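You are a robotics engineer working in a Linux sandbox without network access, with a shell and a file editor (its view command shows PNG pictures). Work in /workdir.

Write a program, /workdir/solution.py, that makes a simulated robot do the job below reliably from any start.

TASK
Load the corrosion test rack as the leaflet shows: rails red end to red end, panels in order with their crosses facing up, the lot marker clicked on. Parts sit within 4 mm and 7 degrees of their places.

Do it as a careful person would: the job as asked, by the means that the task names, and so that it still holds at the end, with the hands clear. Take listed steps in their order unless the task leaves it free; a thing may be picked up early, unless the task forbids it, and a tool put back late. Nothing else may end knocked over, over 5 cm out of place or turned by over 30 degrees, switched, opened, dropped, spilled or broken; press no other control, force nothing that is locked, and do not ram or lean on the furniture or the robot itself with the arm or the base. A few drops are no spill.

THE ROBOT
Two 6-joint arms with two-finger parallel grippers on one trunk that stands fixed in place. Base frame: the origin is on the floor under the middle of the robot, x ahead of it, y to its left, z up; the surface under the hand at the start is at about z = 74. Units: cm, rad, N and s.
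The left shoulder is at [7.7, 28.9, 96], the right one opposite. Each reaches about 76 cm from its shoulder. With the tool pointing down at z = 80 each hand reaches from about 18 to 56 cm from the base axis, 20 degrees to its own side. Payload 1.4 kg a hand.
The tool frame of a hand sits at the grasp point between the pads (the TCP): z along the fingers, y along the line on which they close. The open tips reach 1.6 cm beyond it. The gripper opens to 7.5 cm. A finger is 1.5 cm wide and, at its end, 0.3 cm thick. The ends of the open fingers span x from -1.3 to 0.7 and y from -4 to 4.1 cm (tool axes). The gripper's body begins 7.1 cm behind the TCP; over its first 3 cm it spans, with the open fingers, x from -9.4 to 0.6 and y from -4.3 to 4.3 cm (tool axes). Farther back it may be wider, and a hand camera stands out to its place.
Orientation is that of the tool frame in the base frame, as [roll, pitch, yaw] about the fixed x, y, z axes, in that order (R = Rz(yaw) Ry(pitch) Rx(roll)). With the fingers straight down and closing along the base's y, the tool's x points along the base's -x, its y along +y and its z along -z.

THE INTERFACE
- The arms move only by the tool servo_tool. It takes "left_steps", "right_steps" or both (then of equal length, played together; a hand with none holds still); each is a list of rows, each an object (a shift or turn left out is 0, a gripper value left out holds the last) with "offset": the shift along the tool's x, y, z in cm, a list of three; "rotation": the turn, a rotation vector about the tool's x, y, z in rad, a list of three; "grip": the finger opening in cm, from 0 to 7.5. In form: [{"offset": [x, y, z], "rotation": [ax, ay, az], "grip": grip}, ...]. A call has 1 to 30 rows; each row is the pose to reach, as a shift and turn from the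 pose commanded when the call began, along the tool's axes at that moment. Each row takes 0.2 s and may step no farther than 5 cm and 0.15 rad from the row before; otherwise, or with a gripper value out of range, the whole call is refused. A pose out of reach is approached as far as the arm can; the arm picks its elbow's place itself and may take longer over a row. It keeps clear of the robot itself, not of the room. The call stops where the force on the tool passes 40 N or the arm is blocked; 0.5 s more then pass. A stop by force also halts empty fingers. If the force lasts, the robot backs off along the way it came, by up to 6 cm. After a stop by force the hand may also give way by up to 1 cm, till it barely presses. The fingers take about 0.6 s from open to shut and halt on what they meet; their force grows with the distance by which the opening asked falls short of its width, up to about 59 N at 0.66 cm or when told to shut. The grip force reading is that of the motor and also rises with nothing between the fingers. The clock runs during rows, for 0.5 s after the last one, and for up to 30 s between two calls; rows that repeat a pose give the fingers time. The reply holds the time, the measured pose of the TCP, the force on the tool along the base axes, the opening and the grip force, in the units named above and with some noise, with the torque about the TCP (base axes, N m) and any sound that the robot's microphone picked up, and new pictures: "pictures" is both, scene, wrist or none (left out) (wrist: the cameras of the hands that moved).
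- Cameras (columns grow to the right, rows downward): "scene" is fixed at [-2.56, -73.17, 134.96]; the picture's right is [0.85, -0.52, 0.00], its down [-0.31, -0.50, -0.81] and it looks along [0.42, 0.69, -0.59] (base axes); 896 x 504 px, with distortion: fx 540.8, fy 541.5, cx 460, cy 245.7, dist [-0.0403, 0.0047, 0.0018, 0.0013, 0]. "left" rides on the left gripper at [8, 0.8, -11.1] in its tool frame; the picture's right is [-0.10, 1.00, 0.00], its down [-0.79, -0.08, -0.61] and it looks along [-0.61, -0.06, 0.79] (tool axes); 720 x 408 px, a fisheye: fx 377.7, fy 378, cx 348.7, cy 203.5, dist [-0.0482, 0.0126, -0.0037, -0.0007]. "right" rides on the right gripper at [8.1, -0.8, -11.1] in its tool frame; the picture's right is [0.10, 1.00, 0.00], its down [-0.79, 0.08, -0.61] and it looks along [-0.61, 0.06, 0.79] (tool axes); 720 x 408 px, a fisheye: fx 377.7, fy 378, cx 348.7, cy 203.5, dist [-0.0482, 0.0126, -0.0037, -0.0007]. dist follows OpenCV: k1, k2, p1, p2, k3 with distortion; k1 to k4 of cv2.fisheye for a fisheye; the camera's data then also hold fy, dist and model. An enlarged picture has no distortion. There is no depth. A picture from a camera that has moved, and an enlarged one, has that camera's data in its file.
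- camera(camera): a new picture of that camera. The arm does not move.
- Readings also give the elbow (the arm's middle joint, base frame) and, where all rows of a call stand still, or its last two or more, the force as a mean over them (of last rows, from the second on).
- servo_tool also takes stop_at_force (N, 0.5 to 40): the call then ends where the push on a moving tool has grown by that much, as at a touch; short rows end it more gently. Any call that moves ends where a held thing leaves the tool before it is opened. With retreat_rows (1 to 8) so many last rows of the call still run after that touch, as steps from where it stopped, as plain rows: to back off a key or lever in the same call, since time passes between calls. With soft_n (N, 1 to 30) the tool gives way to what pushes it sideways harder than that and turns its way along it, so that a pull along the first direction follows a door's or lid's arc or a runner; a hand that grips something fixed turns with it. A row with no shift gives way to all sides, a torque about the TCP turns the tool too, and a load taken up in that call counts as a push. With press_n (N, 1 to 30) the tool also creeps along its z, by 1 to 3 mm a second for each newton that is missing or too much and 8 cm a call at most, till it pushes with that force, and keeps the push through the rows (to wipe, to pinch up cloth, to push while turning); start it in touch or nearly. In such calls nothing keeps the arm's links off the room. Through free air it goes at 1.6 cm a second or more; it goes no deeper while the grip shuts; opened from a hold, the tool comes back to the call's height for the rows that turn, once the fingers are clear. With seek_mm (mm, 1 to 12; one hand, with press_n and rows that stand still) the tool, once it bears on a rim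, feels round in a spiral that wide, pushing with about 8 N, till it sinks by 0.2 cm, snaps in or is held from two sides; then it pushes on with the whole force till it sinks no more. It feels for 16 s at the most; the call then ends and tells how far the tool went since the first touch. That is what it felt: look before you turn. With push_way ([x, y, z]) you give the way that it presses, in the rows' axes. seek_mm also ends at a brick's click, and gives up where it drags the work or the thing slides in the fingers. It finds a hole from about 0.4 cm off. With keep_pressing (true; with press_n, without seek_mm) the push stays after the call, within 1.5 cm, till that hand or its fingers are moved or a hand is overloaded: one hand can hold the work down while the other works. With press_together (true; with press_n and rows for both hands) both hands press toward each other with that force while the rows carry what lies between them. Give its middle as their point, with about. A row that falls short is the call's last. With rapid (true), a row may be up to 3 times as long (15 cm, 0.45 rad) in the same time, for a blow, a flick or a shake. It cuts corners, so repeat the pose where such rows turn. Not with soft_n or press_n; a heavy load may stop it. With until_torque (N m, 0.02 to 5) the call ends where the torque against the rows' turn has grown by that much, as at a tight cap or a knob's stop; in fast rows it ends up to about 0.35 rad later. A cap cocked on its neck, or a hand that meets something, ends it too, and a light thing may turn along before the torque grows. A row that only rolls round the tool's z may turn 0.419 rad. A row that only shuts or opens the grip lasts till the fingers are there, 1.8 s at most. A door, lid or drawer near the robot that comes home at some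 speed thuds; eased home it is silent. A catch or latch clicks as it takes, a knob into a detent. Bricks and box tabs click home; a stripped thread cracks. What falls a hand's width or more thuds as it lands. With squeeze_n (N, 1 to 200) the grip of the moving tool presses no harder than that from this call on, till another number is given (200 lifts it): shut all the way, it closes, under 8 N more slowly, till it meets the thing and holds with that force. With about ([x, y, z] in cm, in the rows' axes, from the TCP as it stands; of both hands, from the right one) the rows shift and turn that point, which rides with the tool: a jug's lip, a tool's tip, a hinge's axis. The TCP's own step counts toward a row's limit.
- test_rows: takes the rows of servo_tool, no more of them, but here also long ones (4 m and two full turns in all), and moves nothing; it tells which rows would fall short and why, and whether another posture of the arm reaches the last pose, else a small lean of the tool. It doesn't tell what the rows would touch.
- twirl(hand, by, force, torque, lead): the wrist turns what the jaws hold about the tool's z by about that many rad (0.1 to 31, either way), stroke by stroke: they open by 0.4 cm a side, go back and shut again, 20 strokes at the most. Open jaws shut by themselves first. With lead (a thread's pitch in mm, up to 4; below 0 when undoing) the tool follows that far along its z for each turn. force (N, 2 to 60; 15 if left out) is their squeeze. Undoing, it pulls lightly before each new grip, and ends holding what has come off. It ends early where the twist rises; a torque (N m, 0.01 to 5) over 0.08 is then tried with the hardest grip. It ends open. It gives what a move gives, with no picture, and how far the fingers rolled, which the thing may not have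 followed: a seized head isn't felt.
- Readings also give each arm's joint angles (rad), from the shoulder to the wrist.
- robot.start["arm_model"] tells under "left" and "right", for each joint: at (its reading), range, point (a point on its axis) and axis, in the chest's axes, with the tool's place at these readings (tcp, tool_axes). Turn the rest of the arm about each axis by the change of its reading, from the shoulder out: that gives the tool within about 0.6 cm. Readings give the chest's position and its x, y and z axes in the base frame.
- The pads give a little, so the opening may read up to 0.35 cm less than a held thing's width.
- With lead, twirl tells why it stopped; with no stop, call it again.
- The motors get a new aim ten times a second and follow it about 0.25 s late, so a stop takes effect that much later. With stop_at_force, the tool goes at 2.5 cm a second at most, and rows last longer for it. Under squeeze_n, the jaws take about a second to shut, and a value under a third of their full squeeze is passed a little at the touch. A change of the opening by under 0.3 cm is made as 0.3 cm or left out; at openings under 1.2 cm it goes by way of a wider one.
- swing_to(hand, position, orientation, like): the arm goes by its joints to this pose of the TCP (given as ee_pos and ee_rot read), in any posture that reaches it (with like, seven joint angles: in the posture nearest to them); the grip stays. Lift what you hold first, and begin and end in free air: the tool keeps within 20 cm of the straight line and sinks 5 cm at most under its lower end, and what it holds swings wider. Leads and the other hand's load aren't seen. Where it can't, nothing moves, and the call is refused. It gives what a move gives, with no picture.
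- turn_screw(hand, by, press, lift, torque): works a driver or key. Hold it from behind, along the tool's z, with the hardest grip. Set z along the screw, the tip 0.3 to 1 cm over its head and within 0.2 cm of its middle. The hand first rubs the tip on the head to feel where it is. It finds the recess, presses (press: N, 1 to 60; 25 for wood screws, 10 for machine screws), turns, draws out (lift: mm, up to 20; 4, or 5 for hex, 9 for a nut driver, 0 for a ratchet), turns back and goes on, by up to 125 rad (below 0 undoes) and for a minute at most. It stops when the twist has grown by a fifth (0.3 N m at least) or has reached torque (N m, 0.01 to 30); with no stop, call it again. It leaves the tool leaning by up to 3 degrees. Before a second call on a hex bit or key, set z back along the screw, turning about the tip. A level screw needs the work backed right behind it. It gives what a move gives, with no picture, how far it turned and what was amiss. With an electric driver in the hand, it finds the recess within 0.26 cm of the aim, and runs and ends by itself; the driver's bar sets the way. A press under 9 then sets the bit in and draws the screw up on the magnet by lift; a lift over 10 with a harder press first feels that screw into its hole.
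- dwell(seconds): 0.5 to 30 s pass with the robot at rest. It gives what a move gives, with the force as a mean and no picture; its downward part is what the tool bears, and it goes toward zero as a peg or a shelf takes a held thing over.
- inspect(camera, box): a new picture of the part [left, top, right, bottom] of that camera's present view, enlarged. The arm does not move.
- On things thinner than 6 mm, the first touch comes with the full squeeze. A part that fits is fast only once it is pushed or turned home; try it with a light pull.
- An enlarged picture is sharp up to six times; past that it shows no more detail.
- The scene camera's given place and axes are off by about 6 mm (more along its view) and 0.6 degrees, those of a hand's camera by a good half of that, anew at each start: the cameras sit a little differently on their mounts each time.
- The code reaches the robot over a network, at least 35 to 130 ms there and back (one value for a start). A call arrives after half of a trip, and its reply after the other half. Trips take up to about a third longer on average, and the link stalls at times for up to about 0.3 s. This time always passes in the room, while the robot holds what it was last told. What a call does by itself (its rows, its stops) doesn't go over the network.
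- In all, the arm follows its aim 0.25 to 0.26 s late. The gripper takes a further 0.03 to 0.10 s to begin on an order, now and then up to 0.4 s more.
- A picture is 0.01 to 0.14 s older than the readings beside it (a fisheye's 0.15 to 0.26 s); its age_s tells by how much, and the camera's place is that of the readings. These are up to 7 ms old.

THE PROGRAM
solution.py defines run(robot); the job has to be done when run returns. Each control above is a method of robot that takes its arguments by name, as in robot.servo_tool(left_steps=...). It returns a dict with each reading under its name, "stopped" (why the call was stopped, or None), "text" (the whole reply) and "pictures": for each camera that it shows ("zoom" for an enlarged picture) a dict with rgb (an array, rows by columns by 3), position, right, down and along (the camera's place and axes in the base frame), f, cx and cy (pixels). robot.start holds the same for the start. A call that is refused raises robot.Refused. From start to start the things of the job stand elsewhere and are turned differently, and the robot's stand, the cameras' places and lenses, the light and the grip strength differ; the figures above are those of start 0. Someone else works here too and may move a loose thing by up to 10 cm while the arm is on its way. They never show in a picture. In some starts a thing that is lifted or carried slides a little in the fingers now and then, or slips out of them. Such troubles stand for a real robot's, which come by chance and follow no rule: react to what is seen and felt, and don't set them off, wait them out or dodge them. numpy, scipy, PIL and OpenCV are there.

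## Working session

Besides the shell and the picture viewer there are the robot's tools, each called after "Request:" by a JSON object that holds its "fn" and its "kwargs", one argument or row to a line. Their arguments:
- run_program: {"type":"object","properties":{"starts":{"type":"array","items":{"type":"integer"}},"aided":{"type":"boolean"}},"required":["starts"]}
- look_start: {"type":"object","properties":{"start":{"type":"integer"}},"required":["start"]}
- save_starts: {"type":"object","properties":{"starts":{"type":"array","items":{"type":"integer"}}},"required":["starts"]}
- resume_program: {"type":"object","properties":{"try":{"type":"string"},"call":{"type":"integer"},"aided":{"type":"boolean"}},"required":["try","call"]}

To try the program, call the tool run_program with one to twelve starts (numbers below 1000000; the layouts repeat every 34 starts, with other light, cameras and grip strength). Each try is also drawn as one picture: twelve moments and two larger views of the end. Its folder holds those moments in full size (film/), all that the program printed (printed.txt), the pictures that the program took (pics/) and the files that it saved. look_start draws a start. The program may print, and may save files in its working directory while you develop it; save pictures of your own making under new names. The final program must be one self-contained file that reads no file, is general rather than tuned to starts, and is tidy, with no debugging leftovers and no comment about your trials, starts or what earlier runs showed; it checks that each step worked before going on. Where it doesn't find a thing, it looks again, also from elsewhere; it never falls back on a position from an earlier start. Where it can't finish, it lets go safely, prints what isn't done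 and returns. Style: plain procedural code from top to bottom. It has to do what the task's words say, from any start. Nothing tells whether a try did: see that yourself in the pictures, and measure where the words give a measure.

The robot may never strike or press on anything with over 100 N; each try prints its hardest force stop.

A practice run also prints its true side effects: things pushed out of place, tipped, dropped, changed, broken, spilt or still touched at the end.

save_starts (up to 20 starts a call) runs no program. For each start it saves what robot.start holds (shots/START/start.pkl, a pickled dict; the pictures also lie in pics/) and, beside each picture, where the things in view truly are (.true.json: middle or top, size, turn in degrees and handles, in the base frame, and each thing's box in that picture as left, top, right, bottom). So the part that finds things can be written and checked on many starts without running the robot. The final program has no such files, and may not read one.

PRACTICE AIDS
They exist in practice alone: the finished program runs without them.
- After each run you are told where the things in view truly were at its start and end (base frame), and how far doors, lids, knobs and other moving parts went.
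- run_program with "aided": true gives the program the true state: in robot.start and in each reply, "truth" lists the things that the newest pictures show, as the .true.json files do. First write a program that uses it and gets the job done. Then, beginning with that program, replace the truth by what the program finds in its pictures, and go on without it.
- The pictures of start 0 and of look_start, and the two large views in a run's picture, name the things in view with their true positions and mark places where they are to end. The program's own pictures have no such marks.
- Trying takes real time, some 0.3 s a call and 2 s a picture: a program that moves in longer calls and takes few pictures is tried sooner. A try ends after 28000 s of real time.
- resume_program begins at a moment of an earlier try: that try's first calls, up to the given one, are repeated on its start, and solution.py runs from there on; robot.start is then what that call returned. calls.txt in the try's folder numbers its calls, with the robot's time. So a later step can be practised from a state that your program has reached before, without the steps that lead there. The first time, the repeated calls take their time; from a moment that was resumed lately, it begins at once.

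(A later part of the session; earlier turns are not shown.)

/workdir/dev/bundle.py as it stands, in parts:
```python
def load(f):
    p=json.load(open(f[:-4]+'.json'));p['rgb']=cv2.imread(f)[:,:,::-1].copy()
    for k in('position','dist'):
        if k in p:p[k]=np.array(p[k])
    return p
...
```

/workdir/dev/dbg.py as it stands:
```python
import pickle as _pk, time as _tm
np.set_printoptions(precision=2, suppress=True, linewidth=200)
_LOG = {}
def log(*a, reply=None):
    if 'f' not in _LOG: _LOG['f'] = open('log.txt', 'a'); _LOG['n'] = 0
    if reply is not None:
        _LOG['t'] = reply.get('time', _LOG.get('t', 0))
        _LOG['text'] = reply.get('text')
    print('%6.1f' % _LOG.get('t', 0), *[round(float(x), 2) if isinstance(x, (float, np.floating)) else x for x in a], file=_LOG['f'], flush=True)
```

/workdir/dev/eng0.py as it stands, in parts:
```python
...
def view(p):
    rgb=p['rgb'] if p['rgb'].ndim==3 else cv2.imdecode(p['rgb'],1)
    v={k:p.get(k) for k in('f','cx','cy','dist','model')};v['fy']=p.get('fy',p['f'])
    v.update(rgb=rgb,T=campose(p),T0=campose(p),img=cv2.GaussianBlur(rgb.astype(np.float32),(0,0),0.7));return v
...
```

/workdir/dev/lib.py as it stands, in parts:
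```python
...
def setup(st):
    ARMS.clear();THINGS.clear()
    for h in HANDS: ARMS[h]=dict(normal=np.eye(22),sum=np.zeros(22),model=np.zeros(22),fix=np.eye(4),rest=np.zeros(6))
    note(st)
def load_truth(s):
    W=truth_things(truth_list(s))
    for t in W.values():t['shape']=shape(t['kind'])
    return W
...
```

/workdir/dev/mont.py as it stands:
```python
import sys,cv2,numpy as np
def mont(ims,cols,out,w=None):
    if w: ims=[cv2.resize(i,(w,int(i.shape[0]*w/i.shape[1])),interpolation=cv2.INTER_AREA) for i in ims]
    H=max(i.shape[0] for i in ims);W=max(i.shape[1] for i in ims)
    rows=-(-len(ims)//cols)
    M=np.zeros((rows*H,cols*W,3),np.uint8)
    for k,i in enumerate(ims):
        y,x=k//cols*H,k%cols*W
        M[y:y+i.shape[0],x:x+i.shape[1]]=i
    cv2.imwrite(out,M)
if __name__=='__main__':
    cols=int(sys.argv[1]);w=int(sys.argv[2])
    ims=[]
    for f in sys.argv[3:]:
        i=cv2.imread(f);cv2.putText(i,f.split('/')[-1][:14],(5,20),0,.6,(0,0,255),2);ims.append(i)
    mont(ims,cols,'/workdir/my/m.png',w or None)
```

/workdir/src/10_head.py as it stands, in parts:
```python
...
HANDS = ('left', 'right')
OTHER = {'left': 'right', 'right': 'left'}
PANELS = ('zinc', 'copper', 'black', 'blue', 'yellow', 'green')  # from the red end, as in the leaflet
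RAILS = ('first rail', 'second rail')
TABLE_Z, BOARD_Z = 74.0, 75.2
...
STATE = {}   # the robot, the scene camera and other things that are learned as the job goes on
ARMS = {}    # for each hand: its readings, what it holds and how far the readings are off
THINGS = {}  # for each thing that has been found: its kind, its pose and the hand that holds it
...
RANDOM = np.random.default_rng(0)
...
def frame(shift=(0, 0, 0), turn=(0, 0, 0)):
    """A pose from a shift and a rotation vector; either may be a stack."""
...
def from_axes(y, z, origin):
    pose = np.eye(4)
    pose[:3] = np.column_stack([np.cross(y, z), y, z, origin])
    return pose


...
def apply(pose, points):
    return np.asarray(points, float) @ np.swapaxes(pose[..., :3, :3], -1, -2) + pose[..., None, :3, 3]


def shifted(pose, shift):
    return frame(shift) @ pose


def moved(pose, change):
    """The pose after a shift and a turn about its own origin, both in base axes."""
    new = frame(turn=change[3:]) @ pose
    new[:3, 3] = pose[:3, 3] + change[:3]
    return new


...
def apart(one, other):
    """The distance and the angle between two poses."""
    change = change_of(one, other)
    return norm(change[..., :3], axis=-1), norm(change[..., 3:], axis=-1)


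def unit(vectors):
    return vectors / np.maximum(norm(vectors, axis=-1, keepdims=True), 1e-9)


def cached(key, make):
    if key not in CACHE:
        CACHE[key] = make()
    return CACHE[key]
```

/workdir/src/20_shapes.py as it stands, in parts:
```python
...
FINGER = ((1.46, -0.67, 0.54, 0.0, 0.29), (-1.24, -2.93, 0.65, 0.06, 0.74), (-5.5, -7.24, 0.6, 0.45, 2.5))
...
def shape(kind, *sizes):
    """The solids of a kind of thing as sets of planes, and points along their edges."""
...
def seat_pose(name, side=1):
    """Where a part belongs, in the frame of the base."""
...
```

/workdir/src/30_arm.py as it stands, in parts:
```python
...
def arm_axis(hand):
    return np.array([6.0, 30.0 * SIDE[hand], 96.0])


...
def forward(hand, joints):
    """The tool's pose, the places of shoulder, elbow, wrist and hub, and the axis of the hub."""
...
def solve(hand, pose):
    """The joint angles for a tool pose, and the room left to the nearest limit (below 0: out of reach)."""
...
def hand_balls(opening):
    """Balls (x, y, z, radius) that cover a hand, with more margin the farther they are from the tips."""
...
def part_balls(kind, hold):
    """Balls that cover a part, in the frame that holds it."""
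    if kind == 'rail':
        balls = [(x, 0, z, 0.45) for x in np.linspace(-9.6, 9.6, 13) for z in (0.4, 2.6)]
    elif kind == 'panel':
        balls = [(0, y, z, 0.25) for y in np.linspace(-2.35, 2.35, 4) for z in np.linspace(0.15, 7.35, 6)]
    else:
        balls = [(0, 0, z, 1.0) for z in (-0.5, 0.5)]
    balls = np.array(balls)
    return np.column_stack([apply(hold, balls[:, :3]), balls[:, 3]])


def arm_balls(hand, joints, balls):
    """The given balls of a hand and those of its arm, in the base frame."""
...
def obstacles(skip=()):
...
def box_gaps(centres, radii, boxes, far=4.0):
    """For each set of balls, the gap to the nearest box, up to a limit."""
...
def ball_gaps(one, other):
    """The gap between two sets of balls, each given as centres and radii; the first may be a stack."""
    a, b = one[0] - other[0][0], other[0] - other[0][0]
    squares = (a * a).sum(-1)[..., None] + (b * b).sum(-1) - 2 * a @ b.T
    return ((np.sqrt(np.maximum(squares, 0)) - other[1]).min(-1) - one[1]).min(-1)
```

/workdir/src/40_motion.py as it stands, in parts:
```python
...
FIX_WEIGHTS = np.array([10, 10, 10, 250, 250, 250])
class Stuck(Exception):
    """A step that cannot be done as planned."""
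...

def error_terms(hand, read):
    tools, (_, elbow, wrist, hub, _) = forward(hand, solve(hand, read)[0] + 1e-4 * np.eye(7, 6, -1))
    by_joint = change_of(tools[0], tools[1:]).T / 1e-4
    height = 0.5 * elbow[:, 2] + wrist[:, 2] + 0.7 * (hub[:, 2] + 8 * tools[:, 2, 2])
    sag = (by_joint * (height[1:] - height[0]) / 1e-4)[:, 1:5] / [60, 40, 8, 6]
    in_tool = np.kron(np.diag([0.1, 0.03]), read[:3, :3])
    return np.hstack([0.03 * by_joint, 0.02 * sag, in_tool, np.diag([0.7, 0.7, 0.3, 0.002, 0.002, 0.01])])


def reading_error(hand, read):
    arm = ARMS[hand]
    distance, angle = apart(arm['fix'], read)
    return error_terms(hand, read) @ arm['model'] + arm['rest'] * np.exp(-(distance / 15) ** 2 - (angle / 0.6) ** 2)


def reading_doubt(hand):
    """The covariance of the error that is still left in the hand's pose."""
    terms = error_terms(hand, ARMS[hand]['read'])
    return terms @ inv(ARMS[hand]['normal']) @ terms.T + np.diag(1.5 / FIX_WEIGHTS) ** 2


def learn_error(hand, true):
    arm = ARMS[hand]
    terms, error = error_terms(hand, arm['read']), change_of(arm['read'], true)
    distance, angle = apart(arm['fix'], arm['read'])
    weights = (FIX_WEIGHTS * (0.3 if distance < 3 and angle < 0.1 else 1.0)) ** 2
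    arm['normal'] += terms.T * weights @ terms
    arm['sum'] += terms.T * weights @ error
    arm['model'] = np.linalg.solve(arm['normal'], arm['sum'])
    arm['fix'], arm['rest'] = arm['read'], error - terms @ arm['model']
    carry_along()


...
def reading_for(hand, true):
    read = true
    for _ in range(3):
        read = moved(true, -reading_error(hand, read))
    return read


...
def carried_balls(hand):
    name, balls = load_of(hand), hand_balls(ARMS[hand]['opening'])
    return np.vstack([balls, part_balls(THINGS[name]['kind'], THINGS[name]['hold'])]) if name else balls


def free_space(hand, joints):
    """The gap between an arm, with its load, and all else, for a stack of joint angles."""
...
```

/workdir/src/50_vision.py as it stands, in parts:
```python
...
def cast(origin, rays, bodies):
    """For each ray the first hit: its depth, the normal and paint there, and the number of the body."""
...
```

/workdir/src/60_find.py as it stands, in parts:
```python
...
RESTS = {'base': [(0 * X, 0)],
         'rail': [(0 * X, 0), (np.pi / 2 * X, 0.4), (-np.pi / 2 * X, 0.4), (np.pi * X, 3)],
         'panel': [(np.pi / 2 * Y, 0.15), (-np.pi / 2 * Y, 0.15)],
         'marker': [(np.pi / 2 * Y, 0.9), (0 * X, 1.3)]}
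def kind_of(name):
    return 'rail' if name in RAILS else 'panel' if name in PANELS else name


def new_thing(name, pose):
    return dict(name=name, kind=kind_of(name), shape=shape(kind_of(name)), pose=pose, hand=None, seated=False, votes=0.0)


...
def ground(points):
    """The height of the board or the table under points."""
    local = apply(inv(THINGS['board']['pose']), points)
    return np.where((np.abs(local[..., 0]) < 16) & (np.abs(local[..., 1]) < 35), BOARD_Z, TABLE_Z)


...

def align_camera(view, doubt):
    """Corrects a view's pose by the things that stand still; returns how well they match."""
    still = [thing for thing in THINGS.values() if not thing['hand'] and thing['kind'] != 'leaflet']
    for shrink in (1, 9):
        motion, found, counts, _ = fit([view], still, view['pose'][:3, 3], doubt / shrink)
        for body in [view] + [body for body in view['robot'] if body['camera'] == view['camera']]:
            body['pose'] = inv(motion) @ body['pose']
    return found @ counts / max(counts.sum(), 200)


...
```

```bash
cd /workdir; python3 - <<'E'
s=open('src/40_motion.py').read()
a=s.index('def error_terms(');b=s.index('def reading_doubt(')
s=s[:a]+'''def error_terms(hand, read):
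    _, (shoulder, elbow, wrist, hub, inward) = forward(hand, solve(hand, read)[0])
    across, z = unit(np.cross(Z, shoulder - arm_axis(hand))), read[..., :3, 2]
    axes = np.stack([0 * z + Z, across, across, across, inward, z], -2)
    points = np.stack([0 * z + arm_axis(hand), shoulder, elbow, wrist, hub, hub], -2)
    by_joint = np.swapaxes(np.concatenate([np.cross(axes, read[..., None, :3, 3] - points), axes], -1), -1, -2)
    torque = sum(np.cross(axes, place[..., None, :] - points)[..., 2] * mass * (np.arange(6) < last)
                 for place, mass, last in ((elbow, 0.5, 2), (wrist, 1.0, 3), (hub + 8 * z, 0.7, 5)))
    in_tool, in_room = np.zeros_like(by_joint), 0 * by_joint + np.diag([0.7, 0.7, 0.3, 0.004, 0.004, 0.01])
    in_tool[..., :3, :3], in_tool[..., 3:, 3:] = 0.1 * read[..., :3, :3], 0.03 * read[..., :3, :3]
    return np.concatenate([0.03 * by_joint, (by_joint * torque[..., None, :])[..., 1:5] / [3000, 2000, 400, 300], in_tool, in_room], -1)


def reading_error(hand, read):
    arm = ARMS[hand]
    distance, angle = apart(arm['fix'], read)
    return error_terms(hand, read) @ arm['model'] + arm['rest'] * np.exp(-(distance / 15) ** 2 - (angle / 0.6) ** 2)[..., None]


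'''+s[b:]
s=s.replace('''def learn_error(hand, true):
    arm = ARMS[hand]''','''def learn_error(hand, true, weight=1.0):
    arm = ARMS[hand]''').replace("(FIX_WEIGHTS * (0.3 if","(FIX_WEIGHTS * weight * (0.3 if")
s=s.replace('''    read = true
    for _ in range(3):''','''    read = true
    for _ in range(3 if true.ndim == 2 else 1):''')
open('src/40_motion.py','w').write(s)
s=open('src/10_head.py').read()
s=s.replace('''    new = frame(turn=change[3:]) @ pose
    new[:3, 3] = pose[:3, 3] + change[:3]''','''    new = frame(turn=change[..., 3:]) @ pose
    new[..., :3, 3] = pose[..., :3, 3] + change[..., :3]''')
open('src/10_head.py','w').write(s)
s=open('src/60_find.py').read()
s=s.replace('def align_camera(view, doubt):','def align_camera(view, doubt, pivot=None, still=None):')
s=s.replace("""    still = [thing for thing in THINGS.values() if not thing['hand'] and thing['kind'] != 'leaflet']
""","""    still = still or [thing for thing in THINGS.values() if not thing['hand'] and thing['kind'] != 'leaflet']
""").replace("fit([view], still, view['pose'][:3, 3], doubt / shrink)","fit([view], still, view['pose'][:3, 3] if pivot is None else pivot, doubt / shrink)")
s=s.replace("seated=False, votes=0.0)","seated=False, votes=0.0, sure=False)")
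open('src/60_find.py','w').write(s)
E
cat > src/70_plan.py <<'E'


# ---------------------------------------------------------------- choosing grasps

HOVER = 5.5  # how far from a grasp or a seat the straight approach begins
TIP = FINGER[0][0]
HANDOVER_COST, REGRASP_COST = 4.0, 3.0


def grasp_rows(kind):
    """Grasps as: the point gripped, the closing line, the approach, how far the tips pass the point, width and cost."""
    def fan(point, closing, first, second, tilts, depth, width, cost):
        return [(point, sign * closing, np.cos(t) * first + np.sin(t) * second, depth, width, cost + 0.6 * t * t * (kind != 'marker'))
                for t in np.radians(tilts) for sign in (1, -1)]

    rows = []
    if kind == 'base':
        for x in (-4, 0, 4):
            rows += fan((x, 0, 2.5), Y, -Z, X, (-30, -15, 0, 15, 30), 0.75, 6.55, 0.1 * abs(x))
    if kind == 'rail':
        for x in -8.47 + 2.897 * np.arange(7):
            rows += fan((x, 0, 1.95), Y, -Z, X, range(-45, 46, 15), 0.75, 0.8, 0.008 * x * x)
            for side in (1, -1):
                rows += fan((x - 0.3, 0, 1.5), Z, side * Y, X, (-20, 0, 20), 0.1, 3.0, 0.5 + 0.015 * x * x)
    if kind == 'panel':
        for y in (-1.3, 0, 1.3):
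            rows += fan((0, y, 6.4), X, -Z, Y, range(-60, 61, 15), 0.75, 0.3, 0.15 * abs(y))
            rows += fan((0, y, 1.1), X, Z, Y, (-45, 0, 45), 0.75, 0.3, 0.3)
        rows += fan((0, 0, 6.4), Y, -Z, X, range(-60, 61, 15), 0.75, 5.0, 0.7)
        for side in (1, -1):
            rows += fan((0, -1.4 * side, 2), X, side * Y, Z, (-30, 0, 30), 0.75, 0.3, 0.3)
            for z in (1.5, 3.75):
                rows += fan((0, 0, z), Y, side * X, Z, (0,), 0.05, 5.0, 1.2)
    if kind == 'marker':
        for depth in (0.35, 0.65):
            rows += fan((0, 0, 0.15), Y, -Z, X, [0, 15, 30, 38, 46, 54, 62, 75, 90, 105, 120, 135, 150], depth, 1.8, 0.65 - depth)
    return rows


def grasps_of(kind):
    def make():
        rows = grasp_rows(kind)
        poses = [from_axes(closing, way, point + (depth - TIP) * way) for point, closing, way, depth, _, _ in rows]
        return np.array(poses), np.array([row[4] for row in rows]), np.array([row[5] for row in rows])
    return cached(('grasps', kind), make)


def wide_opening(width):
    return min(7.5, width + 1.8)


def release_opening(width):
    return min(7.5, max(width + 0.65, 1.2))


def way_out(pose):
    """The direction in which a thing leaves its place: along its slot, or straight up."""
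    return np.where(pose[..., 2:3, 2] > 0.7, pose[..., :3, 2], Z)


def reach_costs(hand, name, poses, grasps, widths, opening):
    """For each pose of a thing and each grasp, the cost of the straight approach; infinite where it is not possible."""
    path = shifted((poses[:, None] @ grasps)[:, :, None], way_out(poses)[:, None, None] * np.array([[0], [2.5], [HOVER]]))
    joints, room = solve(hand, path)
    room, gaps = room.min(-1), np.full(room.shape[:2], -1.0)
    near = (room > -0.06) & (path[:, :, 0, 2, 2] < 0)
    room[~near] = -1
    if near.any():
        room[near] = solve(hand, reading_for(hand, path[near]))[1].min(-1)
    for width in set(widths):
        some = (room > 0.035) & (widths == width)
        if some.any():
            gaps[some] = box_gaps(*arm_balls(hand, joints[some], hand_balls(opening(width))), obstacles([name])).min(-1)
    return np.where(gaps > 0.02, 0.07 / np.maximum(room, 0.01) + 0.05 / (np.maximum(gaps, 0) + 0.08), np.inf)


def in_hand_view(points):
    """Whether points, given in the tool frame, show in the hand's camera beside the shut fingers."""
    angle = np.arctan2(8 - points[..., 0], points[..., 2] + 11.1)
    return (angle > 0.17) & ((angle < 0.5) | (np.abs(points[..., 1]) > 2))


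def blind_costs(kind, grasps):
    """What it costs that a grasp hides from the camera the corners that go in first."""
    corners = {'rail': [(-10, 0, 0), (10, 0, 0)], 'panel': [(0, -2.5, 0), (0, 2.5, 0), (0, 0, 0)]}.get(kind)
    return 1.5 * ~in_hand_view(apply(inv(grasps), corners)).any(1) if corners else np.zeros(len(grasps))


def pick_leans(thing):
    """Ways in which a resting thing may give as the fingers shut on it, each with its cost."""
    if thing['kind'] == 'rail':
        leans = np.array([0, -0.1, 0.1, -0.2, 0.2])
        return frame(turn=leans[:, None] * X), 7 * np.abs(leans)
    if thing['kind'] == 'marker' and abs(thing['pose'][2, 2]) > 0.7:
        return frame(turn=np.arange(8)[:, None] * np.pi / 4 * Z), np.zeros(8)
    return np.eye(4)[None], np.zeros(1)


def clear_on_board(name, poses, gap):
    """Which poses of a thing lie well on the board and clear of all that stands on it."""
    kind = kind_of(name)
    balls = part_balls(kind, np.eye(4))
    feet = [(x, y, 0) for x in (-11.43, 11.43) for y in (-2.42, 2.42)] if kind == 'base' else balls[:, :3]
    standing = [(pose, half) for pose, half in obstacles([name]) if pose[2, 3] + half[2] > BOARD_Z + 0.3]
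    on_board = (np.abs(apply(inv(THINGS['board']['pose']) @ poses, feet)[..., :2]) < np.array([16, 35]) - gap).all((1, 2))
    return on_board & (box_gaps(apply(poses, balls[:, :3]), balls[:, 3], standing) > gap)


def free_rests(name, count):
    """Poses in which a rail or the marker can be set down on the board."""
    turn, height = RESTS[kind_of(name)][0]
    tries = RANDOM.uniform((-15, -33, -np.pi), (12, 33, np.pi), (3000, 3))
    poses = THINGS['board']['pose'] @ frame(tries * (1, 1, 0), tries * Z) @ frame(height * Z, turn)
    near = np.minimum(*(norm(poses[:, :2, 3] - arm_axis(hand)[:2], axis=1) for hand in HANDS)) < 50
    return poses[near & clear_on_board(name, poses, 1.2 if name in RAILS else 2.5)][:count]


def seats_of(name):
    """The poses, in the frame of the base, in which a part is rightly placed."""
    if name in RAILS:
        taken = [(inv(THINGS['base']['pose']) @ THINGS[other]['pose'])[1, 3]
                 for other in RAILS if other != name and other in THINGS and THINGS[other]['seated']]
        return np.array([seat_pose(name, side) for side in (1, -1) if not any(y * side > 0 for y in taken)])
    return seat_pose(name) @ frame(turn=np.arange(24 if name == 'marker' else 1)[:, None] * np.pi / 12 * Z)


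def meeting_poses(kind):
    """Poses in which a part might be handed over, and how much room each grasp of each hand has there."""
    def make():
        places = RANDOM.uniform((26, -14, 90), (46, 14, 104), (2500, 3))
        turns = Rotation.from_quat(RANDOM.normal(size=(2500, 4))).as_rotvec()
        return frame(places, turns) @ frame(-shape(kind)['points'].mean(0))
    return cached(('meetings', kind), make)


def meeting_room(hand, kind, grasps):
    tools = meeting_poses(kind)[:, None] @ grasps
    return np.minimum(solve(hand, tools)[1], solve(hand, tools @ frame(-HOVER * Z))[1]).T


def hand_gaps(grasps, widths, holder, holder_width):
    """The gap between the holding hand and another that comes in with each of the grasps."""
    held = hand_balls(release_opening(holder_width))
    gaps = np.zeros(len(grasps))
    for width in set(widths):
        balls = hand_balls(wide_opening(width))
        centres = apply(inv(holder) @ grasps[widths == width], balls[:, :3]).astype(np.float32)
        gaps[widths == width] = ball_gaps((centres, balls[:, 3]), (held[:, :3].astype(np.float32), held[:, 3]))
    return gaps


def handover_costs(giver, kind, holds, hold_widths):
    """For each hold of the giver and each grasp of the other hand, the cost of a handover."""
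    grasps, widths, _ = grasps_of(kind)
    taker = cached(('room', kind, OTHER[giver]), lambda: meeting_room(OTHER[giver], kind, grasps))
    chances = (meeting_room(giver, kind, holds) > 0.15).astype(np.float32) @ (taker > 0.15).astype(np.float32).T
    gaps = np.array([hand_gaps(grasps, widths, hold, width) for hold, width in zip(holds, hold_widths)])
    return np.where((chances > 0) & (gaps > 0.6), HANDOVER_COST + 3 / (chances + 1) + 1 / np.maximum(gaps, 0.6), np.inf)


def meeting_for(giver, name, grasp, width):
    """The best pose of a held part for handing it to the other hand, or None."""
    thing, taker = THINGS[name], OTHER[giver]
    hold, poses = inv(thing['hold']), meeting_poses(thing['kind'])
    for noise in (0.15, 0.08):
        room = np.minimum.reduce([solve(hand, poses @ tool @ frame(-back * Z))[1]
                                  for hand, tool in ((giver, hold), (taker, grasp)) for back in (0, HOVER)])
        best = poses[np.argsort(-room)[:20]]
        poses = moved(np.repeat(best, 15, 0), RANDOM.normal(size=(300, 6)) * noise * [15, 15, 15, 1, 1, 1])
    worth = []
    for pose in best:
        (own_joints, own_room), (joints, room) = solve(giver, pose @ hold), solve(taker, pose @ grasp @ frame([[0, 0, 0], -HOVER * Z]))
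        own, other = arm_balls(giver, own_joints, carried_balls(giver)), arm_balls(taker, joints, hand_balls(wide_opening(width)))
        gap = min(box_gaps(*own, obstacles()), box_gaps(*other, obstacles()).min(), ball_gaps(other, (own[0][-9:], own[1][-9:])).min(),
                  min(ball_gaps(own, (centres[-9:], other[1][-9:])) for centres in other[0]))
        worth.append(min(own_room, room.min(), 0.1 * (gap - 1.5)))
    return best[np.argmax(worth)] if max(worth) > 0.07 else None


def plan(name, goals):
    """The next step that brings a thing nearer to one of the goal poses.

    Works back from the goal: what each grasp of each hand still costs, with up to two changes of grip."""
    thing = THINGS[name]
    kind, holder = thing['kind'], thing['hand']
    grasps, widths, costs = grasps_of(kind)
    count = len(grasps)
    if holder:
        grasps, widths, costs = np.concatenate([grasps, [inv(thing['hold'])]]), np.append(widths, thing['width']), np.append(costs, 0)
    placing = {hand: reach_costs(hand, name, goals, grasps, widths, release_opening) + blind_costs(kind, grasps) for hand in HANDS}
    left = {hand: placing[hand].min(0) for hand in HANDS}
    if holder:
        first = {hand: np.where((np.arange(count + 1) == count) & (hand == holder), 0, np.inf)[None] for hand in HANDS}
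        options = [(left[holder][-1], 'place', goals[placing[holder][:, -1].argmin()], None)]
    else:
        leans, lean_costs = pick_leans(thing)
        first = {hand: reach_costs(hand, name, thing['pose'] @ leans, grasps, widths, wide_opening) + lean_costs[:, None] + costs
                 for hand in HANDS}
    rests, handing = None, None
    for changes in (1, 2):
        if min((first[hand] + left[hand]).min() for hand in HANDS) < 2 + changes * REGRASP_COST or kind == 'base':
            break
        after = dict(left)
        if kind != 'panel':
            if rests is None:
                rests = free_rests(name, 60)
                resting = {hand: reach_costs(hand, name, rests, grasps, widths, wide_opening) for hand in HANDS} if len(rests) else {}
            for hand in resting:
                onward = np.minimum(*((resting[next_hand] + costs + after[next_hand])[:, :count].min(1) for next_hand in HANDS))
                total = resting[hand] + onward[:, None] + REGRASP_COST
                left[hand] = np.minimum(left[hand], total.min(0))
                if hand == holder:
                    options.append((total[:, -1].min(), 'rest', rests[total[:, -1].argmin()], None))
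        if kind != 'marker' and min((first[hand] + left[hand]).min() for hand in HANDS) > 2 + changes * HANDOVER_COST:
            if handing is None:
                handing = {hand: cached(('handing', kind, hand), lambda: handover_costs(hand, kind, grasps[:count], widths[:count]))
                           for hand in HANDS}
                if holder:
                    handing = {hand: np.vstack([handing[hand], handover_costs(hand, kind, grasps[-1:], widths[-1:])]) for hand in HANDS}
            for hand in HANDS:
                total = handing[hand] + (costs + after[OTHER[hand]])[:count]
                left[hand] = np.minimum(left[hand], total.min(1))
                if hand == holder:
                    options += [(total[-1, k], 'hand over', grasps[k], widths[k]) for k in np.argsort(total[-1])[:6]]
    if not holder:
        hand = min(HANDS, key=lambda hand: (first[hand] + left[hand]).min())
        total = first[hand] + left[hand] + RANDOM.uniform(0, 0.05 + 0.4 * STATE['setbacks'], first[hand].shape)
        lean, k = np.unravel_index(total.argmin(), total.shape)
        if np.isfinite(total[lean, k]):
            return dict(do='pick', hand=hand, grasp=grasps[k], lean=leans[lean], width=widths[k], cost=total[lean, k])
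    for cost, action, pose, width in sorted(options, key=lambda option: option[0]) if holder else []:
        if np.isfinite(cost) and action != 'hand over':
            return dict(do=action, hand=holder, goal=pose, cost=cost)
        meeting = meeting_for(holder, name, pose, width) if np.isfinite(cost) else None
        if meeting is not None:
            return dict(do=action, hand=holder, goal=meeting, grasp=pose, width=width, cost=cost)
    raise Stuck('no way to bring the %s to its place' % name)


def steady_poses():
    """The nearest poses in which the base stands with all its feet on the board."""
    base, board = THINGS['base']['pose'], THINGS['board']['pose']
    flat = frame((*base[:2, 3], BOARD_Z), np.arctan2(base[1, 0], base[0, 0]) * Z)
    changes = RANDOM.uniform(-1, 1, (4000, 6)) * RANDOM.uniform(0, 1, (4000, 1)) * (10, 10, 0, 0, 0, 0.4)
    poses = moved(np.tile(flat, (4000, 1, 1)), changes[np.argsort(norm(changes * (1, 1, 1, 1, 1, 8), axis=1))])
    return poses[clear_on_board('base', poses, 0.5)][:5]


def base_is_steady():
    feet = apply(THINGS['base']['pose'], [(x, y, 0) for x in (-11.5, 11.5) for y in (-2.5, 2.5)])
    return (np.abs(feet[:, 2] - ground(feet)) < 0.3).all() and THINGS['base']['pose'][2, 2] > 0.999


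def vantage(hand, target, facing=Z):
    """A tool pose from which the hand's camera has a clear view of a point, best along a given normal, or None."""
    ways = unit(RANDOM.normal(size=(3000, 3)) * (1, 1, 0.5) + 1.5 * Z)
    distances = RANDOM.uniform(20, 45, 3000)
    sideways = unit(np.cross(ways, RANDOM.normal(size=(3000, 3))))
    cameras = frame(target + ways * distances[:, None])
    cameras[:, :3, :3] = np.stack([sideways, np.cross(sideways, ways), -ways], -1)
    tools = cameras @ frame(turn=-0.25 * X) @ inv(ARMS[hand]['mount'])
    joints, room = solve(hand, tools)
    costs = distances / 15 + 1.5 * (1 - np.abs(ways @ facing)) + 0.2 * np.abs(joints[:, 5]) + RANDOM.uniform(0, 0.3, 3000)
    fair = np.nonzero((room > 0.12) & (tools[:, 2, 3] > 88))[0]
    fair = fair[np.argsort(costs[fair])[:60]]
    if len(fair):
        bodies = list(THINGS.values()) + [dict(shape=shape('chest'), pose=np.eye(4))]
        fair = fair[(free_space(hand, joints[fair]) > 2.5) & (cast(target + 3 * Z, ways[fair], bodies)[0] > distances[fair])]
    return tools[fair[0]] if len(fair) else None
E
python3 - <<'E'
s=open('/workdir/src/30_arm.py').read()
s=s.replace("""    else:
        balls = [(0, 0, z, 1.0)""","""    elif kind == 'base':
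        balls = [(x, y, z, 0.8) for x in np.linspace(-11.7, 11.7, 13) for y in (-2.5, 2.5) for z in (0.8, 2.6)]
    else:
        balls = [(0, 0, z, 1.0)""")
open('/workdir/src/30_arm.py','w').write(s)
s=open('/workdir/src/70_plan.py').read()
s=s.replace("    base, board = THINGS['base']['pose'], THINGS['board']['pose']\n","    base = THINGS['base']['pose']\n")
s=s.replace('"""Poses in which a part might be handed over, and how much room each grasp of each hand has there."""','"""Poses in which a part might be handed over."""')
open('/workdir/src/70_plan.py','w').write(s)
E
cat > dev/t10.py <<'E'
exec(open('/workdir/dev/lib.py').read())
def desc(st,name):
    t=''
    if 'grasp' in st:
        g=st['grasp'];t='%s%d'%({.3:'f',.8:'f',5:'e',3:'t',1.8:'',6.55:''}[st['width']],round(np.degrees(np.arccos(-g[2,2]))))
        if 'lean' in st and name in RAILS and st['lean'][1,2]:t+='~%d'%abs(np.degrees(st['lean'][1,2]))
    return {'pick':st['hand'][0].upper(),'place':'','rest':'_','hand over':'>'}[st['do']]+t
for s in map(int,sys.argv[1:]):
    t0=time.time();st=pickle.load(open(f'shots/{s}/start.pkl','rb'));setup(st);STATE['setbacks']=0
    for n,t in load_truth(s).items():THINGS[n]=new_thing(n,t['pose'])
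    THINGS['marker']['pose']=frame(THINGS['marker']['pose'][:3,3],RANDOM.uniform(0,6.3)*Z)@frame(turn=np.pi/2*Y)
    out=[]
    for name in ('base',)*(not base_is_steady())+RAILS+PANELS+('marker',):
        th=THINGS[name];txt='';goals=steady_poses() if name=='base' else THINGS['base']['pose']@seats_of(name)
        for k in range(8):
            try:p=plan(name,goals)
            except Stuck:txt+='!!!';th.update(pose=goals[0],hand=None,seated=True);break
            txt+=desc(p,name)
            if k==0:c=p['cost']
            if p['do']=='pick':th.update(hand=p['hand'],hold=inv(p['grasp']),width=p['width']);ARMS[p['hand']]['opening']=p['width']
            elif p['do']=='hand over':th.update(hand=OTHER[p['hand']],hold=inv(p['grasp']),width=p['width']);ARMS[th['hand']]['opening']=p['width']
            else:
                if name=='base':txt+='base%.1f'%apart(th['pose'],p['goal'])[0]
                th.update(hand=None,pose=p['goal'],seated=p['do']=='place' and name!='base')
                if p['do']=='place':break
        out.append(txt)
    print(s,*out,'%.0fs'%(time.time()-t0),flush=True)
E
export OMP_NUM_THREADS=1 OPENBLAS_NUM_THREADS=1; python3 dev/t10.py $(seq 0 16) > my/a.txt 2>&1 & python3 dev/t10.py $(seq 17 33) > my/b.txt 2>&1; wait; cat my/a.txt my/b.txt
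```

```text
0 Rf0 !!! Rf30 Rf45 Rf30 Lf15 Rf15 Lf30 R54 7s
1 Rf15 Rf15~5 Rf45 Le30 Re30 Lf30 Rf30 Lf30 R90_R54 2s
2 Rf0 Rf0 Rf30 Rf30 Rf15 Lf30 Rf15 Lf60 R54 1s
3 Rf15~5 Rf15~11 Rf0 Lf60 Re30>f90>f0 Rf60 Rf15 Rf30 R90_R62 4s
4 Rf0 Rf0 Rf15 Rf30 Rf15 Lf30 Rf0 Lf45 R90_R54 2s
5 Rf15 Rf15 Rf30 Lf0 Rf30 Lf15 Rf15 Lf30 R62 1s
6 Rf15 Rf15 Rf30 Rf60 Rf30 Lf30 Rf15 Lf45 !!! 1s
7 Rf0 Rf0 Rf15 Rf30 Rf15 Lf45 Rf0 Re15 R62 1s
8 Rf0 Rf15 Rf30 Rf45 Rf30 Lf45 Rf15 Lf60 R38 1s
9 Rf0 Rf30 Rf30 Rf45 Rf30 Lf30 Rf15 Lf30 R54 1s
10 Rf0 Rf0 Rf30 Rf45 Rf15 Lf30 Rf15 Lf30 R54 1s
11 R0base1.9 Rf0 Rf0 Rf30 Le30 Rf15 Lf15 Rf15 Lf15 R62 1s
12 Rf0 Rf15 Rf30 Rf30 Rf15 Lf15 Rf15 Lf30 !!! 1s
13 Rf0 Rf0 Rf30 Rf30 Rf15 Lf15 Rf15 Lf30 R75_R46 2s
14 Rf0 Rf15 Rf30 Rf60 Rf30 Lf30 Rf15 Lf45 R90_R54 2s
15 Rf0 Rf15~5 Rf30 Rf45 Rf30 Lf60 Rf15 Re15 R90_R46 2s
16 Rf0 Rf15 Rf30 Rf60 Rf30 Lf45 Rf15 Lf45 R62 1s
17 Rf15 Rf0 Rf30 Rf45 Rf15 Lf15 Rf15 Lf15 R54 1s
18 L15base1.9 Lf0_Lf0 Lf15 Lf60>f45 Lf30>f60 Le30 Lf30>f60 Lf30>f120>e30 Le15 !!! 5s
19 Rf0 Rf0 Rf30 Rf45 Rf30 Lf60 Rf0 Re15 R90_R54 2s
20 R15base1.1 Rf0 Rf15~11 Rf0 Lf60 Re30>f90>f0 Le30 Rf0 Rf30 R90_L54 2s
21 Rf15 Rf0~11 Rf45 !!! Re30>f120>f30 Lf45 Rf30 Lf60 R90_R62 2s
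22 Rf15 Rf30 Rf45 Lf0 Rf30 Lf15 Rf30 Lf15 L105_L62 2s
23 R0base3.1 Rf0 Rf15~5 Rf0 Lf45 Rf15 Le30 Rf0 Rf30 R90_L54 2s
24 R0base2.2 Rf15~5 Lf30~11 !!! Lf0!!! !!! Re45 Rf60 Re30 !!! 1s
25 Rf0 Rf15 Rf30 Rf60 Rf30 Lf30 Rf15 Lf45 R46 1s
26 Lf15 Rf15 Rf30 Rf45 Rf15 Lf15 Rf15 Lf15 L105_R46 2s
27 Rf0 Rf15 Rf0 Re30 Rf15 Rf45 Rf15 Rf15 R90_L54 2s
28 Rf0 Rf15 Rf30 Rf60 Rf30 Lf45 Rf15 Re30 R62 1s
29 Rf0 Rt90~11>f30 Rf30 Lf0 Rf30 Lf15 Rf15 Lf30 R62 9s
30 Rf0 Rf15~11 Rf15 !!! Re30 Rf60 Rf15 Rf45 R54 1s
31 Lf15 Rf0 Rf45 Lf0 Rf30 Lf0 Rf30 Lf15 R120_R46 2s
32 Rf0 Rf0 Rf30 Rf45 Rf30 Lf60 Rf15 Re15 R46 1s
33 Rf15 Rf15~11 Rf30 Rf60 Rf30 Lf30 Rf15 Lf45 R38 1s
```

```bash
cd /workdir && ls && ls src dev && cat build.py && cat src/10_head.py src/20_shapes.py
```

```text
build.py
dev
lay.py
layouts.txt
my
pics
runs
shots
solution.py
src
start0
dev:
bundle.py
cal1.py
cal2.py
cal3.py
cal4.py
cal5.py
cal6.py
cal7.py
dbg.py
e1.py
e2.py
e3.py
eng0.py
explib.py
explib2.py
geom.py
kin.py
lib.py
mock0.py
mont.py
slab.py
t1.py
t10.py
t2.py
t3.py
t4.py
t5.py
t6.py
t7.py
t8.py
t9.py
x1.py
x2.py

src:
10_head.py
20_shapes.py
30_arm.py
40_motion.py
50_vision.py
60_find.py
70_plan.py
import glob,sys,re
mode=sys.argv[1] if len(sys.argv)>1 else 'dbg'
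src=''.join(open(f).read() for f in sorted(glob.glob('/workdir/src/*.py')))
if mode=='final': src=''.join(l for l in src.splitlines(True) if '#DBG' not in l)
else: src+='\n'+open('/workdir/dev/dbg.py').read()+''.join('\n'+open(f).read() for f in sys.argv[2:])
compile(src,'solution.py','exec')
open('/workdir/solution.py','w').write(src);print(len(src.splitlines()),'lines')
"""Loads the corrosion test rack: two rails, six panels and the lot marker.

The program keeps a 3-D model of the kit and fits its edges to the pictures. That tells where
the things lie, where a hand truly is and how a part sits in the fingers. Grasps and paths are
chosen against the same model. Lengths are in cm; a pose is a 4 x 4 matrix.
"""
import cv2
import numpy as np
from numpy.linalg import inv, norm
from scipy.optimize import linear_sum_assignment
from scipy.spatial import ConvexHull
from scipy.spatial.transform import Rotation

HANDS = ('left', 'right')
OTHER = {'left': 'right', 'right': 'left'}
PANELS = ('zinc', 'copper', 'black', 'blue', 'yellow', 'green')  # from the red end, as in the leaflet
RAILS = ('first rail', 'second rail')
TABLE_Z, BOARD_Z = 74.0, 75.2
X, Y, Z = np.eye(3)

STATE = {}   # the robot, the scene camera and other things that are learned as the job goes on
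ARMS = {}    # for each hand: its readings, what it holds and how far the readings are off
THINGS = {}  # for each thing that has been found: its kind, its pose and the hand that holds it
CACHE = {}
RANDOM = np.random.default_rng(0)


# ---------------------------------------------------------------- poses

def frame(shift=(0, 0, 0), turn=(0, 0, 0)):
    """A pose from a shift and a rotation vector; either may be a stack."""
    shift, turn = np.broadcast_arrays(np.asarray(shift, float), np.asarray(turn, float))
    pose = np.zeros(shift.shape[:-1] + (4, 4))
    pose[..., :3, :3] = Rotation.from_rotvec(turn.reshape(-1, 3).copy()).as_matrix().reshape(shift.shape + (3,))
    pose[..., :3, 3] = shift
    pose[..., 3, 3] = 1
    return pose


def from_axes(y, z, origin):
    pose = np.eye(4)
    pose[:3] = np.column_stack([np.cross(y, z), y, z, origin])
    return pose


def turn_of(pose):
    return Rotation.from_matrix(pose[..., :3, :3].reshape(-1, 3, 3)).as_rotvec().reshape(pose.shape[:-2] + (3,))


def apply(pose, points):
    return np.asarray(points, float) @ np.swapaxes(pose[..., :3, :3], -1, -2) + pose[..., None, :3, 3]


def shifted(pose, shift):
    return frame(shift) @ pose


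def moved(pose, change):
    """The pose after a shift and a turn about its own origin, both in base axes."""
    new = frame(turn=change[..., 3:]) @ pose
    new[..., :3, 3] = pose[..., :3, 3] + change[..., :3]
    return new


def change_of(old, new):
    return np.concatenate([new[..., :3, 3] - old[..., :3, 3], turn_of(new @ inv(old))], -1)


def apart(one, other):
    """The distance and the angle between two poses."""
    change = change_of(one, other)
    return norm(change[..., :3], axis=-1), norm(change[..., 3:], axis=-1)


def unit(vectors):
    return vectors / np.maximum(norm(vectors, axis=-1, keepdims=True), 1e-9)


def cached(key, make):
    if key not in CACHE:
        CACHE[key] = make()
    return CACHE[key]


# ---------------------------------------------------------------- shapes
# A shape is a list of convex solids, each with its paint. Base and rail have their red end at -x,
# a panel has its cross at +x, and the marker has its hole at -z.

LEAN = np.radians(20)
SLOTS = -7.381 + 2.897 * np.arange(6)  # along a rail, at its top
SLOT_FLOOR, RACK_FLOOR, RACK_TOP, PEG_X = 1.34, 1.55, 3.4, 11.4
PANEL_HOLDERS = ((3, -27), (10, 19), (10, -19), (3, 27), (-4, -19), (-4, 19))  # on the board
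RAIL_HOLDERS = (-7.5, 11.5)
FINGER = ((1.46, -0.67, 0.54, 0.0, 0.29), (-1.24, -2.93, 0.65, 0.06, 0.74), (-5.5, -7.24, 0.6, 0.45, 2.5))


def block(x0, x1, y0, y1, z0, z1):
    return [(x, y, z) for x in (x0, x1) for y in (y0, y1) for z in (z0, z1)]


def lathe(x, y, rings, sides=16):
    return [(x + r * np.cos(a), y + r * np.sin(a), z) for r, z in rings for a in np.arange(sides) * 2 * np.pi / sides]


def holder_solids(x, y, outer, inner, height):
    walls = [block(x + s * inner[0], x + s * outer[0], y - outer[1], y + outer[1], 0, height) for s in (-1, 1)]
    walls += [block(x - inner[0], x + inner[0], y + s * inner[1], y + s * outer[1], 0, height) for s in (-1, 1)]
    return [(wall, 'white') for wall in walls]


def board_solids():
    solids = [(block(-16, 16, -35, 35, TABLE_Z - BOARD_Z, 0), 'wood')]
    for x, y in PANEL_HOLDERS:
        solids += holder_solids(x, y, (0.703, 3.103), (0.178, 2.56), 1.42)
    for x in RAIL_HOLDERS:
        solids += holder_solids(x, 0, (0.882, 10.48), (0.469, 10.07), 0.72)
    return solids


def base_solids():
    low, top, edge = RACK_FLOOR, RACK_TOP, RACK_TOP - 0.15
    teeth = [[(t * y, z) for t in (-1, 1) for y, z in ((1.063, low), (1.063, edge), (0.92, top))]]
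    teeth += [[(t * y, z) for y, z in ((3.275, low), (3.275, top), (2.08, top), (1.937, edge), (1.937, low))]
              for t in (-1, 1)]
    solids = [(block(-12.467, 12.467, -3.275, 3.275, 0.95, low), 'grey'),
              (lathe(PEG_X, 0, ((0.4, top), (0.4, 4.3), (0.3, 4.4))), 'grey')]
    for s, paint in ((-1, 'red'), (1, 'grey')):
        solids.append((block(s * 10.067, s * 12.467, -3.275, 3.275, low, top), paint))
        solids += [([(s * x, y, z) for x in (9.186, 10.067) for y, z in tooth], paint) for tooth in teeth]
        solids.append((block(-9.186, 9.186, s * 2.778, s * 3.275, low, top), 'grey'))
        solids += [(lathe(s * 11.43, y, ((0.77, 0), (0.77, 0.95)), 12), 'grey') for y in (-2.42, 2.42)]
    return solids


def rail_solids():
    def wall(slot, side):
        return [(slot + (3 - z) * np.tan(LEAN) + side * half, z) for half, z in ((0.2, SLOT_FLOOR), (0.2, 2.84), (0.33, 3))]

    starts = [[(-10, SLOT_FLOOR), (-10, 3)]] + [wall(slot, 1) for slot in SLOTS]
    ends = [wall(slot, -1) for slot in SLOTS] + [[(10, SLOT_FLOOR), (10, 3)]]
    teeth = [[(x, y, z) for x, z in start + end for y in (-0.4, 0.4)] for start, end in zip(starts, ends)]
    return [(teeth[0], 'red')] + [(solid, 'white') for solid in teeth[1:] + [block(-10, 10, -0.4, 0.4, 0, SLOT_FLOOR)]]


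def finger_solids(opening):
    solids = []
    for s in (-1, 1):
        cuts = [block(x0, x1, s * (opening / 2 + y0), s * (opening / 2 + y1), z, z)[::2] for z, x0, x1, y0, y1 in FINGER]
        solids += [(cuts[0] + cuts[1], 'dark'), (cuts[1] + cuts[2], 'dark')]
    return solids


def palm_solids(opening):
    roots = [block(-9.4, 0.9, s * (opening / 2 - 0.1), s * (opening / 2 + 2.7), -7.2, -5.4) for s in (-1, 1)]
    return [(solid, 'dark') for solid in roots + [block(-9.4, 0.6, -5, 5, -10, -6.7)]]


SOLIDS = {
    'board': board_solids,
    'base': base_solids,
    'rail': rail_solids,
    'fingers': finger_solids,
    'palm': palm_solids,
    'panel': lambda: [(block(-0.15, 0.15, -2.5, 2.5, 0, 7.5), 'coat')],
    'marker': lambda: [(lathe(0, 0, ((0.84, -1.3), (0.9, -1.24), (0.9, 1.24), (0.84, 1.3)), 24), 'orange')],
    'leaflet': lambda: [([(x + d, y, z) for x, z in ((0, 0), (14.6, 26.5)) for d in (0, 0.2) for y in (-21, 21)], 'paper')],
    'chest': lambda: [(block(-7.7, 17, -43.5, 43.5, 80, 86), 'dark'), (lathe(-5, 0, ((3, 86), (3, 170)), 8), 'dark')],
    'link': lambda length, radius: [(lathe(0, 0, ((radius, -radius), (radius, length + radius)), 8), 'dark')],
}


def shape(kind, *sizes):
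    """The solids of a kind of thing as sets of planes, and points along their edges."""
    def make():
        solids, points, ways = [], [], []
        for corners, paint in SOLIDS[kind](*sizes):
            corners = np.array(corners, float)
            hull = ConvexHull(corners)
            same = np.abs(hull.equations[:, None] - hull.equations).max(-1) < 1e-3
            planes = hull.equations[~np.tril(same, -1).any(1)]
            middle = corners.mean(0)
            solids.append(dict(planes=planes, paint=paint, middle=middle, radius=norm(corners - middle, axis=1).max()))
            corners = corners[hull.vertices]
            on = (np.abs(corners @ planes[:, :3].T + planes[:, 3]) < 2e-3).astype(int)
            for a, b in corners[np.argwhere(np.triu(on @ on.T >= 2, 1))]:
                length = norm(b - a)
                count = max(1, int(length / (0.22 * max(1, np.sqrt(length / 5)))))
                points += [a + (b - a) * (k + 0.5) / count for k in range(count)]
                ways += [(b - a) / length] * count
        return dict(solids=solids, points=np.array(points), ways=np.array(ways))
    return cached(('shape', kind) + sizes, make)


def seat_pose(name, side=1):
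    """Where a part belongs, in the frame of the base."""
    if name in RAILS:
        return frame((0, 1.5 * side, RACK_FLOOR))
    if name in PANELS:
        foot = SLOT_FLOOR + 0.05
        return frame((SLOTS[PANELS.index(name)] + (3 - foot) * np.tan(LEAN), 0, RACK_FLOOR + foot), -LEAN * Y)
    return frame((PEG_X, 0, RACK_TOP + 1.3))
```

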